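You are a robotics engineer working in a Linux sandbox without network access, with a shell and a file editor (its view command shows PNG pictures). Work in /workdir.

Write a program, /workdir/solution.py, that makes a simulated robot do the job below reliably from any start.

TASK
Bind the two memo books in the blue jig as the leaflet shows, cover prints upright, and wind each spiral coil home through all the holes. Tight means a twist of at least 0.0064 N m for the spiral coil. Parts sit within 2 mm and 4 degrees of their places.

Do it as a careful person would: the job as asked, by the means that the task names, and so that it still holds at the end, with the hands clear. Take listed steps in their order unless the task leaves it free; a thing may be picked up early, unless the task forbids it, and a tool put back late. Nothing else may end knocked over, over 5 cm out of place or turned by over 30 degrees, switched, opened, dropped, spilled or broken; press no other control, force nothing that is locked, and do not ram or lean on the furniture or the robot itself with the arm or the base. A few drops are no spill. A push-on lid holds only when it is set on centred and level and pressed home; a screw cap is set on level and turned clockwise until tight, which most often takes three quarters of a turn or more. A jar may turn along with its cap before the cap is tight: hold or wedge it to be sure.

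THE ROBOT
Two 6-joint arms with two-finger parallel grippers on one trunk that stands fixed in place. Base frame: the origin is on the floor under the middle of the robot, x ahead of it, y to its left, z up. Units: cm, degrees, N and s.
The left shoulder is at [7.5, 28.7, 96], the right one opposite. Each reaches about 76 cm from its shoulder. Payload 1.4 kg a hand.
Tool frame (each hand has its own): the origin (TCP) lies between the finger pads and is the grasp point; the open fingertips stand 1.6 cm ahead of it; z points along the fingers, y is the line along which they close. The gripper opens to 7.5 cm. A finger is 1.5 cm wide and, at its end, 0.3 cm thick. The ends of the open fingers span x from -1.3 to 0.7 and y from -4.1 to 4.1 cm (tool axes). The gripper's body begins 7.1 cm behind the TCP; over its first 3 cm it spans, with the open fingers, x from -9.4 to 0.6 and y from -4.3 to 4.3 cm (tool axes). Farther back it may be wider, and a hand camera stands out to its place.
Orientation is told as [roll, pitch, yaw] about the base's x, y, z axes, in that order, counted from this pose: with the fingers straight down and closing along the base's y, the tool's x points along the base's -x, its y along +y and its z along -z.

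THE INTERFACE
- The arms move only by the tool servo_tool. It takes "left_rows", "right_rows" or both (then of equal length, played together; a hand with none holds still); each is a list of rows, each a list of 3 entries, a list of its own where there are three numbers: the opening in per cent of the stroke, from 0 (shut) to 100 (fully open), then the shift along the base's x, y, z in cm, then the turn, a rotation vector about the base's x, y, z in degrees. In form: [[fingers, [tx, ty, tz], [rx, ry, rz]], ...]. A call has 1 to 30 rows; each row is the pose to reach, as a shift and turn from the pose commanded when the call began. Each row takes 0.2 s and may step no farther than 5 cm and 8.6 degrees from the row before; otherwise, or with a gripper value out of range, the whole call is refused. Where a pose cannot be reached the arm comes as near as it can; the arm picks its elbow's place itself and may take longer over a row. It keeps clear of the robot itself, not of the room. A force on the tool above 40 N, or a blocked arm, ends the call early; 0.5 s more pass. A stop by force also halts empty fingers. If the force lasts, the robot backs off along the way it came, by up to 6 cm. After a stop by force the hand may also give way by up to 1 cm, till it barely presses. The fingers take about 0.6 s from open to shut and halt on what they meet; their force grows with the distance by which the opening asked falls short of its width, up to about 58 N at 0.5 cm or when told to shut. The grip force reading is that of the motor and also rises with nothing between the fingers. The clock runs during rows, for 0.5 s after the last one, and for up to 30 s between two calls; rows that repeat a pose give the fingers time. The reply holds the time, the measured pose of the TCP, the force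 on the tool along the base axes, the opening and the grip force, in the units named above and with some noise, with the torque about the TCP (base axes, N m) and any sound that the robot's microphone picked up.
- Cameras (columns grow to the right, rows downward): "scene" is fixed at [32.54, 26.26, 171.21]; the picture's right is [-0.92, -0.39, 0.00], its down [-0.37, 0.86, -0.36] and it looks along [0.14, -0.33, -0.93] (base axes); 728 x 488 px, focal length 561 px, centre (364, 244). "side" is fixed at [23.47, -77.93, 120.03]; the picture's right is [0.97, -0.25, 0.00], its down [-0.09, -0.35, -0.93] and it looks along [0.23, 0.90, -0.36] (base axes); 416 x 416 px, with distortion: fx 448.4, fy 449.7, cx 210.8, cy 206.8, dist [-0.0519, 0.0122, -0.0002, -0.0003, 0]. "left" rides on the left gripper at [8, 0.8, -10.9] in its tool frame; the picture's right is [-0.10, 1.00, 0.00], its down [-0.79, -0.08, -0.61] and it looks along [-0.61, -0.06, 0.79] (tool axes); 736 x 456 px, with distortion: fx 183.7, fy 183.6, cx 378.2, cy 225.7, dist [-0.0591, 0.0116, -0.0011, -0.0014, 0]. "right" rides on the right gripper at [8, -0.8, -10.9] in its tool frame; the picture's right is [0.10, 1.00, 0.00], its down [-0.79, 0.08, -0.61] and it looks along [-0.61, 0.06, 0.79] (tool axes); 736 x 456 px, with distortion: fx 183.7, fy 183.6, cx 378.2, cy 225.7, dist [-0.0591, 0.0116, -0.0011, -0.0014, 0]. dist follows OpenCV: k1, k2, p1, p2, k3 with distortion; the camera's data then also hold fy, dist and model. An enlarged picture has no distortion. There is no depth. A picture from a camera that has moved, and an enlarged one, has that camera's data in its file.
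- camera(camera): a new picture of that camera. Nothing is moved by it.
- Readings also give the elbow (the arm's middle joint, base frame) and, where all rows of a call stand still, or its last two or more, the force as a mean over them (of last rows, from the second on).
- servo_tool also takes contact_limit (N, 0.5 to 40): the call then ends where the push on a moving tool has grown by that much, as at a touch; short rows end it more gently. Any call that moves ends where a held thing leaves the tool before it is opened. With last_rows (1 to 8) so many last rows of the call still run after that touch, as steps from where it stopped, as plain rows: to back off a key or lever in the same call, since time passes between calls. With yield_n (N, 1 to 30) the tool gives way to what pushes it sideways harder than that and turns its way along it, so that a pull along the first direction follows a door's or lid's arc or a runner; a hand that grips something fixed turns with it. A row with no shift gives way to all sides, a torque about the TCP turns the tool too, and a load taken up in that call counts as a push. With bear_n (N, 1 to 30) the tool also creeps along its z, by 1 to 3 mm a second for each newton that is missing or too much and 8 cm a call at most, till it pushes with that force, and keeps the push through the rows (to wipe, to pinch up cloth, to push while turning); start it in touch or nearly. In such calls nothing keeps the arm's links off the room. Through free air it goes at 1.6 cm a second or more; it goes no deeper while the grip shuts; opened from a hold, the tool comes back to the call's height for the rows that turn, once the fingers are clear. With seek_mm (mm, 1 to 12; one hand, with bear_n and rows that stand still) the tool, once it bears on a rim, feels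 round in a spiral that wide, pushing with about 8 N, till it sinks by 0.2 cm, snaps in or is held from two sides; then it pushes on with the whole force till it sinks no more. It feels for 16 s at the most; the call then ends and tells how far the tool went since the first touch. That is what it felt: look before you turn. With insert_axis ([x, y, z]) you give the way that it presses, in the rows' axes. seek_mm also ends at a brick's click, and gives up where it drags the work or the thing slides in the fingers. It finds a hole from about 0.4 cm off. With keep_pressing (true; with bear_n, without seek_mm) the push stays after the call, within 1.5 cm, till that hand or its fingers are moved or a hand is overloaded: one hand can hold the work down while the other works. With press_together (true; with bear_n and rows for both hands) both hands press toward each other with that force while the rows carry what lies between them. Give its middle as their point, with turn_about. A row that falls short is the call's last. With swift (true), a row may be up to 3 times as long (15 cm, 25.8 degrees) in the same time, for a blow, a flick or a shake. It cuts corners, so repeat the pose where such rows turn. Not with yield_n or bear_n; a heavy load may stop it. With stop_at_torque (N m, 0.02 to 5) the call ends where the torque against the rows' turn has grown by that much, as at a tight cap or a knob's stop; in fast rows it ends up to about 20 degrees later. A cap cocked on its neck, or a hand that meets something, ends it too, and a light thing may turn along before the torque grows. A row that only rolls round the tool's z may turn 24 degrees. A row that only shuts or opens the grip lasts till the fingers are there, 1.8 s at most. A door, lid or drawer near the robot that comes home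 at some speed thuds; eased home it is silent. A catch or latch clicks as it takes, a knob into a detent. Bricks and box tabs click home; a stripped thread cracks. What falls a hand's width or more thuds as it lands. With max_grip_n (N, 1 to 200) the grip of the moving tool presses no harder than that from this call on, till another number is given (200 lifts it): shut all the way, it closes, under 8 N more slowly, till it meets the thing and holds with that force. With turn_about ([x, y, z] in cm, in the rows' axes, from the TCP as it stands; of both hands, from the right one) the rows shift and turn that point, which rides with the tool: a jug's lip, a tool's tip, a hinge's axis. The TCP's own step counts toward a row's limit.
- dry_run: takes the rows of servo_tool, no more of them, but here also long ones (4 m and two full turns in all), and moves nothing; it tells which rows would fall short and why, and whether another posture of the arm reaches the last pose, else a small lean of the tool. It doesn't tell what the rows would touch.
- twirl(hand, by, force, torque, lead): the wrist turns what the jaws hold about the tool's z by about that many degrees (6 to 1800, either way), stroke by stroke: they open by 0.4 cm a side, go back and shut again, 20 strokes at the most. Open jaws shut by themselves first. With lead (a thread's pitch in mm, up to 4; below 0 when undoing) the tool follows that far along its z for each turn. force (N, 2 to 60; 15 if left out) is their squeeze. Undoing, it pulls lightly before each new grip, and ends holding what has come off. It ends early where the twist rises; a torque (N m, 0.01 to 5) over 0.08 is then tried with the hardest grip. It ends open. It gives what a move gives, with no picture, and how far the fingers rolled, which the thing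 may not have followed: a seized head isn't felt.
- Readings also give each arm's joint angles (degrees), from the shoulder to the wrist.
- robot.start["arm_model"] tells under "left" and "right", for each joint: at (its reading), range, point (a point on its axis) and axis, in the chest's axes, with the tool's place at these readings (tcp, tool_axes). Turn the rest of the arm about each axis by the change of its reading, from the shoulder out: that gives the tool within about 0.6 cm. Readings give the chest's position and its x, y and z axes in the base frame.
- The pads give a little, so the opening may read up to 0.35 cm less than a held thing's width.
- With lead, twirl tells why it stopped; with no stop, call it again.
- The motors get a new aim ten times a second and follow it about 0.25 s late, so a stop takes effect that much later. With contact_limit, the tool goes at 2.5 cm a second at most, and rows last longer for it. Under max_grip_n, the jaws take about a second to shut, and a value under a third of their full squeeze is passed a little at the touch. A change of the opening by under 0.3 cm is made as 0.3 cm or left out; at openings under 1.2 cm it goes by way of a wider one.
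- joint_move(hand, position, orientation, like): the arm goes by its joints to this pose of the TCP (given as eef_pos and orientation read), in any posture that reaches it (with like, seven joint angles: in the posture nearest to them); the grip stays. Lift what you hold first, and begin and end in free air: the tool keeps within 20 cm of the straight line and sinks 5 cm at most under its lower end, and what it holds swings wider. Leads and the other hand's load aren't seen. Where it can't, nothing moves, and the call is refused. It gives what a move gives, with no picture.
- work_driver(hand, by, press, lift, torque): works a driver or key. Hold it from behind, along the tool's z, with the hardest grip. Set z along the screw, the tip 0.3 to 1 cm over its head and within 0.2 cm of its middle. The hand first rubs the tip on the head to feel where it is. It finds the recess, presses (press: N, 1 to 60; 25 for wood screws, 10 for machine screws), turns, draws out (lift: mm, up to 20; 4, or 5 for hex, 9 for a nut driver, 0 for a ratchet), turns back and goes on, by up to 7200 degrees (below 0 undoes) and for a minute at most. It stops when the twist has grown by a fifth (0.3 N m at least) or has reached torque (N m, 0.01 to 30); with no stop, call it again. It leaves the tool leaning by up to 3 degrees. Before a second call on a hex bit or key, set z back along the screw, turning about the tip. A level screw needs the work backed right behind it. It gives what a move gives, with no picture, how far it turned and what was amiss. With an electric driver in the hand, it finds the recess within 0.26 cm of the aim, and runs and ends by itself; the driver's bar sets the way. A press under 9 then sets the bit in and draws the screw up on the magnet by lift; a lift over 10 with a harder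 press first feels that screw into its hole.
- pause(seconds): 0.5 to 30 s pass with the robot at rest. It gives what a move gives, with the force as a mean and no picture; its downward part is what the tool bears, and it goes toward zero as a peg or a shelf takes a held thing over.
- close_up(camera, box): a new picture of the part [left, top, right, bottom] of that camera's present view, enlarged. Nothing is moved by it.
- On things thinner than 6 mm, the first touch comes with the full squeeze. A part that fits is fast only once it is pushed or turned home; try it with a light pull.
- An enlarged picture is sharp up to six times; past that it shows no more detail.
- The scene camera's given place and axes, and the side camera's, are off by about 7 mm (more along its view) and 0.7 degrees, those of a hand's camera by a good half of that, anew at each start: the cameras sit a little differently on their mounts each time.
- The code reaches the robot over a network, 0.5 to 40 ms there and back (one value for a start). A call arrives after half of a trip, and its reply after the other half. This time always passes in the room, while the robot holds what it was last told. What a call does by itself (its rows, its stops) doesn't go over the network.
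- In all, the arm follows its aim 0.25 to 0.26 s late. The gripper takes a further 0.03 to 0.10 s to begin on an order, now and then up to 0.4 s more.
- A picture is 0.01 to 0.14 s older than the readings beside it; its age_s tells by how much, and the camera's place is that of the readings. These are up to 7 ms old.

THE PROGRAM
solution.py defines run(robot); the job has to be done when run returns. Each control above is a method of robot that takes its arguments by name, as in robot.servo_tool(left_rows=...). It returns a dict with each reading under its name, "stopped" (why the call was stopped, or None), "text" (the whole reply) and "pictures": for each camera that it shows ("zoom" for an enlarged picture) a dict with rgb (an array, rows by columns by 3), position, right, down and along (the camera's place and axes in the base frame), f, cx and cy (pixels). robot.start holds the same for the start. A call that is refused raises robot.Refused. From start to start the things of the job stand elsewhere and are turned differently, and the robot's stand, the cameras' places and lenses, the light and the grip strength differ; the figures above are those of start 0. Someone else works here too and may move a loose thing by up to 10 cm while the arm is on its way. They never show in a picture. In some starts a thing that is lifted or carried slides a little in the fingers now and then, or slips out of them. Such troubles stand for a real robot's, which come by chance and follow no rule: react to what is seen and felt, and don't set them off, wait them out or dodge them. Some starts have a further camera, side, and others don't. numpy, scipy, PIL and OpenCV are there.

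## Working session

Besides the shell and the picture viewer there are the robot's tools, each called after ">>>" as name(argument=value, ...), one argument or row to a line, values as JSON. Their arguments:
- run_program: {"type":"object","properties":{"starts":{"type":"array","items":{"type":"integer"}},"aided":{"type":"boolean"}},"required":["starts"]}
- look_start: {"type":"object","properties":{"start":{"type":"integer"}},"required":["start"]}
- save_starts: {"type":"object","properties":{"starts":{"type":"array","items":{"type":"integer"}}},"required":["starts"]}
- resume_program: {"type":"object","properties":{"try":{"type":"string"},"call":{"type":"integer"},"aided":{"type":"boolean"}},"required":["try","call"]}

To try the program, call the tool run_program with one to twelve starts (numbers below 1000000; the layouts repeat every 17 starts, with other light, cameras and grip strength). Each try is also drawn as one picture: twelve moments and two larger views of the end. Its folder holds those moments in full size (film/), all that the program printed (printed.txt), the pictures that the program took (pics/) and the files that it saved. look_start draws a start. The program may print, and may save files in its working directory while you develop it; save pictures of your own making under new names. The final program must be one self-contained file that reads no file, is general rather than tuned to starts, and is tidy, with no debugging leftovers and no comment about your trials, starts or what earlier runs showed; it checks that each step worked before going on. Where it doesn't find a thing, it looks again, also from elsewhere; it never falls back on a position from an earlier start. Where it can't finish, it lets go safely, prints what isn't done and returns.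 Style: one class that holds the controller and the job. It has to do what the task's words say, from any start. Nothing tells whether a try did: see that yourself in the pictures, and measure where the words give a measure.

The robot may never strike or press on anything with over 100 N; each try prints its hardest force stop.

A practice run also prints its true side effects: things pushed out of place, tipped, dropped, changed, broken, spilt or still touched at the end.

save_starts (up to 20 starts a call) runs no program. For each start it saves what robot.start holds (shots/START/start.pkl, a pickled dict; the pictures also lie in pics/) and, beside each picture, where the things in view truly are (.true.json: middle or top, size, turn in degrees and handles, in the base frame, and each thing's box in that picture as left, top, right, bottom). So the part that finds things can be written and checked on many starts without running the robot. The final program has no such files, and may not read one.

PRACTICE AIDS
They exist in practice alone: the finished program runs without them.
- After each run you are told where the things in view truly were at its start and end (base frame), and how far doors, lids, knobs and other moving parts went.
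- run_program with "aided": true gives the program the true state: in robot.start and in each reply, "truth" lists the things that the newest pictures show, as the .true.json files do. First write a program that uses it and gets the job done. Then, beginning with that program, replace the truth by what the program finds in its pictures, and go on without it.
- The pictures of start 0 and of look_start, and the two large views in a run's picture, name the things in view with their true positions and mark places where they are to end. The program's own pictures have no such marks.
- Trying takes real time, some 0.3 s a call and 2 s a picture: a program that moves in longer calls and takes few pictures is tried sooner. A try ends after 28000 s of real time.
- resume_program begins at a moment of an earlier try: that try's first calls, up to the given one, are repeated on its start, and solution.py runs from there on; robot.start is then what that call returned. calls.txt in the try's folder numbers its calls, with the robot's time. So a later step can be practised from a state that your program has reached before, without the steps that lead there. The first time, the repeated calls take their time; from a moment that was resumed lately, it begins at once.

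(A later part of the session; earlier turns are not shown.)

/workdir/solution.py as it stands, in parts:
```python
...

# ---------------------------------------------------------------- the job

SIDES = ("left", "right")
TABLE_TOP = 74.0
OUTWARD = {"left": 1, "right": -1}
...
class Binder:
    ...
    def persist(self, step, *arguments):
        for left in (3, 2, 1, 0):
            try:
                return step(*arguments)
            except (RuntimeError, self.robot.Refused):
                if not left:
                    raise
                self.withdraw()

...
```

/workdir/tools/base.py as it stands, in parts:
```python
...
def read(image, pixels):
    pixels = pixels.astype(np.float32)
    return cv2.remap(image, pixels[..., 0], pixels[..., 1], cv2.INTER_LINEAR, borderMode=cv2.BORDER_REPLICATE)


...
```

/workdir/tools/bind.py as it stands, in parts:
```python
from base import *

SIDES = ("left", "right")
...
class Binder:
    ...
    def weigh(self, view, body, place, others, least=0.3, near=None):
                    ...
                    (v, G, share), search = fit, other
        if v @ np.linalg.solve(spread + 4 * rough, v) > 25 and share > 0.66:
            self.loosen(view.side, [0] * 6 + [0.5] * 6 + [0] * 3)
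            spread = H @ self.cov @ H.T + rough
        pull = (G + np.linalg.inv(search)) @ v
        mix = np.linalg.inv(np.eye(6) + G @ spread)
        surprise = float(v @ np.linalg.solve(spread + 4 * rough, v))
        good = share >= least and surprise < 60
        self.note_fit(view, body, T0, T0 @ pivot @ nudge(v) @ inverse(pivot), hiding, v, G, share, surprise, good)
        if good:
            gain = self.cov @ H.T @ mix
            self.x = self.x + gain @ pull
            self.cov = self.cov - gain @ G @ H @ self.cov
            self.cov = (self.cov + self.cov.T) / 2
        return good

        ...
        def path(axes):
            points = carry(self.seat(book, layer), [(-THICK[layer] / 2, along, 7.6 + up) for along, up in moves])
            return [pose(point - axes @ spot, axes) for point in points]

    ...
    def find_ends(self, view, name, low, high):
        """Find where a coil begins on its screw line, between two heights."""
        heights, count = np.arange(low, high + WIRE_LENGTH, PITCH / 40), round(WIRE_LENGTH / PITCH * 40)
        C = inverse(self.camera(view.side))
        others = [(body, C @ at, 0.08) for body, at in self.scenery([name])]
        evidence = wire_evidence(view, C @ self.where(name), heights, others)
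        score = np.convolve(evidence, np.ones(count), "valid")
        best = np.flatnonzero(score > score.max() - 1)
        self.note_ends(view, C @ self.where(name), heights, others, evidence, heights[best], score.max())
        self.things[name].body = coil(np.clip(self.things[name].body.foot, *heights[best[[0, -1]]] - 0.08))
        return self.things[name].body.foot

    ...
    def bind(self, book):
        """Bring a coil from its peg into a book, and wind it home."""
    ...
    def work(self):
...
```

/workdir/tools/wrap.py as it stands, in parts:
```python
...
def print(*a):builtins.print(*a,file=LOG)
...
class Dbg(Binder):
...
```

>>> run_program(
  starts=[101,102,103,104,105,106],
)

```text
start 101: the program ran to its end; ended at 470 s after 308 calls; force stops 0; side effects: none; picture: runs/076_start101/film.png
truly, at the start (base frame, cm): back board middle [43.5, 35.6, 78.4], turned -60.0 degrees; squared block middle [40.4, 33.8, 78.4], turned -60.0 degrees; ruled block middle [37.3, 32.0, 78.4], turned -60.0 degrees; front cover middle [34.1, 30.2, 78.4], turned -60.0 degrees; back board middle [40.2, -15.4, 78.4], turned -112.0 degrees; squared block middle [36.9, -14.0, 78.4], turned -112.0 degrees; ruled block middle [33.6, -12.7, 78.4], turned -112.0 degrees; front cover middle [30.2, -11.3, 78.4], turned -112.0 degrees; spiral coil middle [30.9, 18.9, 80.1], turned -56.0 degrees; spiral coil middle [35.3, 12.2, 80.1], turned -56.0 degrees; sheet rack middle [35.2, -13.4, 75.3], turned -112.0 degrees; peg board middle [33.1, 15.5, 76.1], turned -56.0 degrees; sheet rack middle [38.8, 32.9, 75.3], turned -60.0 degrees
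truly, at the end (base frame, cm): back board middle [52.4, 17.0, 79.3], turned -90.0 degrees; squared block middle [52.1, 17.0, 79.4], turned -90.0 degrees; ruled block middle [51.7, 17.0, 79.5], turned -90.0 degrees; front cover middle [34.3, 30.2, 78.4], turned -59.0 degrees; back board middle [52.4, 1.6, 79.3], turned -90.0 degrees; squared block middle [52.1, 1.7, 79.4], turned -90.0 degrees; ruled block middle [34.7, -12.4, 80.4], turned -111.0 degrees; front cover middle [30.6, -11.4, 78.4], turned -112.0 degrees; spiral coil middle [30.9, 18.9, 80.1], turned -56.0 degrees; spiral coil middle [35.3, 12.2, 80.1], turned -56.0 degrees; sheet rack middle [35.6, -13.5, 75.3], turned -112.0 degrees; sheet rack middle [39.0, 33.0, 75.3], turned -59.0 degrees; peg board middle [33.1, 15.5, 76.1], turned -56.0 degrees; leaflet middle [70.0, 7.1, 87.3], turned -90.0 degrees; parts bin middle [12.0, 64.0, 109.3], turned 0.0 degrees
Stopped: the right hand's load isn't to be seen. Not done: laying the ruled block of the right book; laying the cover of the left book; laying the cover of the right book; binding the left book; binding the right book.

start 102: the program ran to its end; ended at 978 s after 498 calls; force stops 0; side effects: none; picture: runs/076_start102/film.png
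truly, at the start (base frame, cm): back board middle [53.2, 21.4, 78.4], turned -74.0 degrees; squared block middle [49.7, 20.4, 78.4], turned -74.0 degrees; ruled block middle [46.3, 19.4, 78.4], turned -74.0 degrees; front cover middle [42.8, 18.4, 78.4], turned -74.0 degrees; back board middle [50.0, -25.7, 78.4], turned -98.0 degrees; squared block middle [46.4, -25.2, 78.4], turned -98.0 degrees; ruled block middle [42.9, -24.7, 78.4], turned -98.0 degrees; front cover middle [39.3, -24.2, 78.4], turned -98.0 degrees; spiral coil middle [45.9, 0.1, 80.1], turned -77.0 degrees; spiral coil middle [47.7, -7.6, 80.1], turned -77.0 degrees; sheet rack middle [44.6, -25.0, 75.3], turned -98.0 degrees; sheet rack middle [48.0, 19.9, 75.3], turned -74.0 degrees; peg board middle [46.8, -3.8, 76.1], turned -77.0 degrees
truly, at the end (base frame, cm): back board middle [62.4, 7.1, 79.3], turned -90.0 degrees; squared block middle [62.1, 7.0, 79.4], turned -90.0 degrees; ruled block middle [61.7, 7.0, 79.5], turned -90.0 degrees; front cover middle [61.4, 7.0, 79.6], turned -90.0 degrees; back board middle [62.4, -8.4, 79.3], turned -90.0 degrees; squared block middle [62.1, -8.4, 79.4], turned -90.0 degrees; ruled block middle [61.7, -8.4, 79.5], turned -90.0 degrees; front cover middle [61.4, -8.3, 79.6], turned -90.0 degrees; spiral coil middle [62.3, 13.3, 81.0], turned -74.0 degrees; spiral coil middle [62.3, -2.0, 81.0], turned -61.0 degrees; sheet rack middle [47.9, 19.9, 75.3], turned -73.0 degrees; sheet rack middle [44.7, -25.0, 75.3], turned -98.0 degrees; peg board middle [46.9, -3.8, 76.1], turned -76.0 degrees; parts bin middle [22.0, 54.0, 109.3], turned 0.0 degrees; leaflet middle [80.5, 5.0, 87.3], turned -91.0 degrees
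Both books are bound.

start 103: the program ran to its end; ended at 1046 s after 523 calls; force stops 0; side effects: none; picture: runs/076_start103/film.png
truly, at the start (base frame, cm): back board middle [42.8, 25.0, 78.4], turned -96.0 degrees; squared block middle [39.3, 25.4, 78.4], turned -96.0 degrees; ruled block middle [35.7, 25.8, 78.4], turned -96.0 degrees; front cover middle [32.1, 26.2, 78.4], turned -96.0 degrees; back board middle [40.2, -16.8, 78.4], turned -93.0 degrees; squared block middle [36.6, -16.7, 78.4], turned -93.0 degrees; ruled block middle [33.0, -16.5, 78.4], turned -93.0 degrees; front cover middle [29.4, -16.3, 78.4], turned -93.0 degrees; spiral coil middle [36.4, 12.4, 80.1], turned -113.0 degrees; spiral coil middle [33.3, 5.0, 80.1], turned -113.0 degrees; sheet rack middle [34.8, -16.6, 75.3], turned -93.0 degrees; peg board middle [34.8, 8.7, 76.1], turned -113.0 degrees; sheet rack middle [37.5, 25.6, 75.3], turned -96.0 degrees; leaflet middle [66.7, -4.8, 87.3], turned -87.0 degrees
truly, at the end (base frame, cm): back board middle [52.3, 12.0, 79.3], turned -90.0 degrees; squared block middle [52.1, 12.0, 79.4], turned -90.0 degrees; ruled block middle [51.7, 12.0, 79.5], turned -90.0 degrees; front cover middle [51.4, 12.0, 79.6], turned -90.0 degrees; back board middle [52.4, -3.3, 79.3], turned -90.0 degrees; squared block middle [52.1, -3.4, 79.4], turned -90.0 degrees; ruled block middle [51.7, -3.4, 79.5], turned -90.0 degrees; front cover middle [51.4, -3.3, 79.6], turned -90.0 degrees; spiral coil middle [52.3, 18.3, 81.0], turned -98.0 degrees; spiral coil middle [52.3, 3.0, 81.0], turned -85.0 degrees; sheet rack middle [35.3, -16.6, 75.3], turned -94.0 degrees; sheet rack middle [38.0, 25.5, 75.3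], turned -97.0 degrees; peg board middle [35.0, 8.5, 76.1], turned -112.0 degrees; leaflet middle [66.7, -4.8, 87.3], turned -87.0 degrees; parts bin middle [12.0, 59.0, 109.3], turned 0.0 degrees
Both books are bound.

start 104: the program ran to its end; ended at 964 s after 502 calls; force stops 0; side effects: none; picture: runs/076_start104/film.png
truly, at the start (base frame, cm): back board middle [35.5, 33.0, 78.4], turned -87.0 degrees; squared block middle [31.9, 32.8, 78.4], turned -87.0 degrees; ruled block middle [28.3, 32.6, 78.4], turned -87.0 degrees; front cover middle [24.7, 32.4, 78.4], turned -87.0 degrees; back board middle [35.5, -7.5, 78.4], turned -71.0 degrees; squared block middle [32.1, -8.6, 78.4], turned -71.0 degrees; ruled block middle [28.7, -9.8, 78.4], turned -71.0 degrees; front cover middle [25.3, -11.0, 78.4], turned -71.0 degrees; spiral coil middle [26.1, 16.6, 80.1], turned -83.0 degrees; spiral coil middle [27.0, 8.7, 80.1], turned -83.0 degrees; sheet rack middle [30.1, 32.7, 75.3], turned -87.0 degrees; sheet rack middle [30.4, -9.2, 75.3], turned -71.0 degrees; peg board middle [26.6, 12.7, 76.1], turned -83.0 degrees; leaflet middle [67.2, 5.8, 87.3], turned -89.0 degrees; parts bin middle [7.0, 64.0, 109.3], turned 0.0 degrees
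truly, at the end (base frame, cm): back board middle [47.3, 17.1, 79.3], turned -90.0 degrees; squared block middle [47.1, 17.0, 79.4], turned -90.0 degrees; ruled block middle [46.7, 17.0, 79.5], turned -90.0 degrees; front cover middle [46.4, 17.0, 79.6], turned -90.0 degrees; back board middle [47.4, 1.7, 79.3], turned -90.0 degrees; squared block middle [47.1, 1.6, 79.4], turned -90.0 degrees; ruled block middle [46.7, 1.6, 79.5], turned -90.0 degrees; front cover middle [46.4, 1.6, 79.6], turned -90.0 degrees; spiral coil middle [47.3, 23.3, 81.0], turned 10.0 degrees; spiral coil middle [47.3, 8.0, 81.0], turned -7.0 degrees; sheet rack middle [30.5, -9.2, 75.3], turned -71.0 degrees; sheet rack middle [30.3, 32.7, 75.3], turned -86.0 degrees; peg board middle [26.9, 12.5, 76.1], turned -84.0 degrees; leaflet middle [67.2, 5.8, 87.3], turned -89.0 degrees
Both books are bound.

start 105: the program ran to its end; ended at 982 s after 485 calls; force stops 0; side effects: none; picture: runs/076_start105/film.png
truly, at the start (base frame, cm): back board middle [43.8, 23.6, 78.4], turned -103.0 degrees; squared block middle [40.3, 24.4, 78.4], turned -103.0 degrees; ruled block middle [36.8, 25.3, 78.4], turned -103.0 degrees; front cover middle [33.3, 26.1, 78.4], turned -103.0 degrees; back board middle [45.8, -8.9, 78.4], turned -63.0 degrees; squared block middle [42.6, -10.5, 78.4], turned -63.0 degrees; ruled block middle [39.4, -12.1, 78.4], turned -63.0 degrees; front cover middle [36.2, -13.8, 78.4], turned -63.0 degrees; spiral coil middle [36.0, 10.2, 80.1], turned -119.0 degrees; spiral coil middle [32.2, 3.2, 80.1], turned -119.0 degrees; sheet rack middle [38.5, 24.8, 75.3], turned -103.0 degrees; peg board middle [34.1, 6.7, 76.1], turned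 -119.0 degrees; type galley middle [41.5, -65.5, 74.4], turned -90.0 degrees; leaflet middle [70.2, 13.4, 87.3], turned -89.0 degrees; sheet rack middle [41.0, -11.3, 75.3], turned -63.0 degrees
truly, at the end (base frame, cm): back board middle [52.4, 17.1, 79.3], turned -90.0 degrees; squared block middle [52.1, 17.0, 79.4], turned -90.0 degrees; ruled block middle [51.7, 17.0, 79.5], turned -90.0 degrees; front cover middle [51.4, 17.0, 79.6], turned -90.0 degrees; back board middle [52.4, 1.7, 79.3], turned -90.0 degrees; squared block middle [52.1, 1.6, 79.4], turned -90.0 degrees; ruled block middle [51.7, 1.6, 79.5], turned -90.0 degrees; front cover middle [51.4, 1.6, 79.6], turned -90.0 degrees; spiral coil middle [52.3, 23.3, 81.0], turned -104.0 degrees; spiral coil middle [52.3, 8.0, 81.0], turned -75.0 degrees; sheet rack middle [39.0, 24.7, 75.3], turned -102.0 degrees; sheet rack middle [42.2, -10.7, 75.3], turned -62.0 degrees; peg board middle [34.2, 6.5, 76.1], turned -119.0 degrees; parts bin middle [12.0, 64.0, 109.3], turned 0.0 degrees; leaflet middle [70.2, 13.4, 87.3], turned -89.0 degrees
Both books are bound.

start 106: the program ran to its end; ended at 1120 s after 559 calls; force stops 0; side effects: none; picture: runs/076_start106/film.png
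truly, at the start (base frame, cm): back board middle [49.7, 32.0, 78.4], turned -87.0 degrees; squared block middle [46.1, 31.8, 78.4], turned -87.0 degrees; ruled block middle [42.5, 31.6, 78.4], turned -87.0 degrees; front cover middle [38.9, 31.4, 78.4], turned -87.0 degrees; back board middle [56.1, -10.0, 78.4], turned -80.0 degrees; squared block middle [52.5, -10.7, 78.4], turned -80.0 degrees; ruled block middle [49.0, -11.3, 78.4], turned -80.0 degrees; front cover middle [45.5, -12.0, 78.4], turned -80.0 degrees; spiral coil middle [44.6, 11.0, 80.1], turned -98.0 degrees; spiral coil middle [43.5, 3.1, 80.1], turned -98.0 degrees; peg board middle [44.0, 7.0, 76.1], turned -98.0 degrees; sheet rack middle [44.3, 31.7, 75.3], turned -87.0 degrees; sheet rack middle [50.8, -11.0, 75.3], turned -80.0 degrees
truly, at the end (base frame, cm): back board middle [62.4, 17.1, 79.3], turned -90.0 degrees; squared block middle [62.1, 17.0, 79.4], turned -90.0 degrees; ruled block middle [61.7, 17.0, 79.5], turned -90.0 degrees; front cover middle [61.4, 17.0, 79.6], turned -90.0 degrees; back board middle [62.4, 1.7, 79.3], turned -90.0 degrees; squared block middle [62.1, 1.6, 79.4], turned -90.0 degrees; ruled block middle [61.7, 1.6, 79.5], turned -90.0 degrees; front cover middle [61.4, 1.7, 79.6], turned -90.0 degrees; spiral coil middle [62.3, 23.4, 81.0], turned -97.0 degrees; spiral coil middle [62.3, 8.0, 81.0], turned -103.0 degrees; sheet rack middle [44.6, 31.7, 75.3], turned -86.0 degrees; sheet rack middle [51.5, -10.9, 75.3], turned -79.0 degrees; peg board middle [44.0, 7.0, 76.1], turned -98.0 degrees; leaflet middle [78.2, 13.5, 87.3], turned -78.0 degrees; parts bin middle [22.0, 64.0, 109.3], turned 0.0 degrees
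Both books are bound.
```

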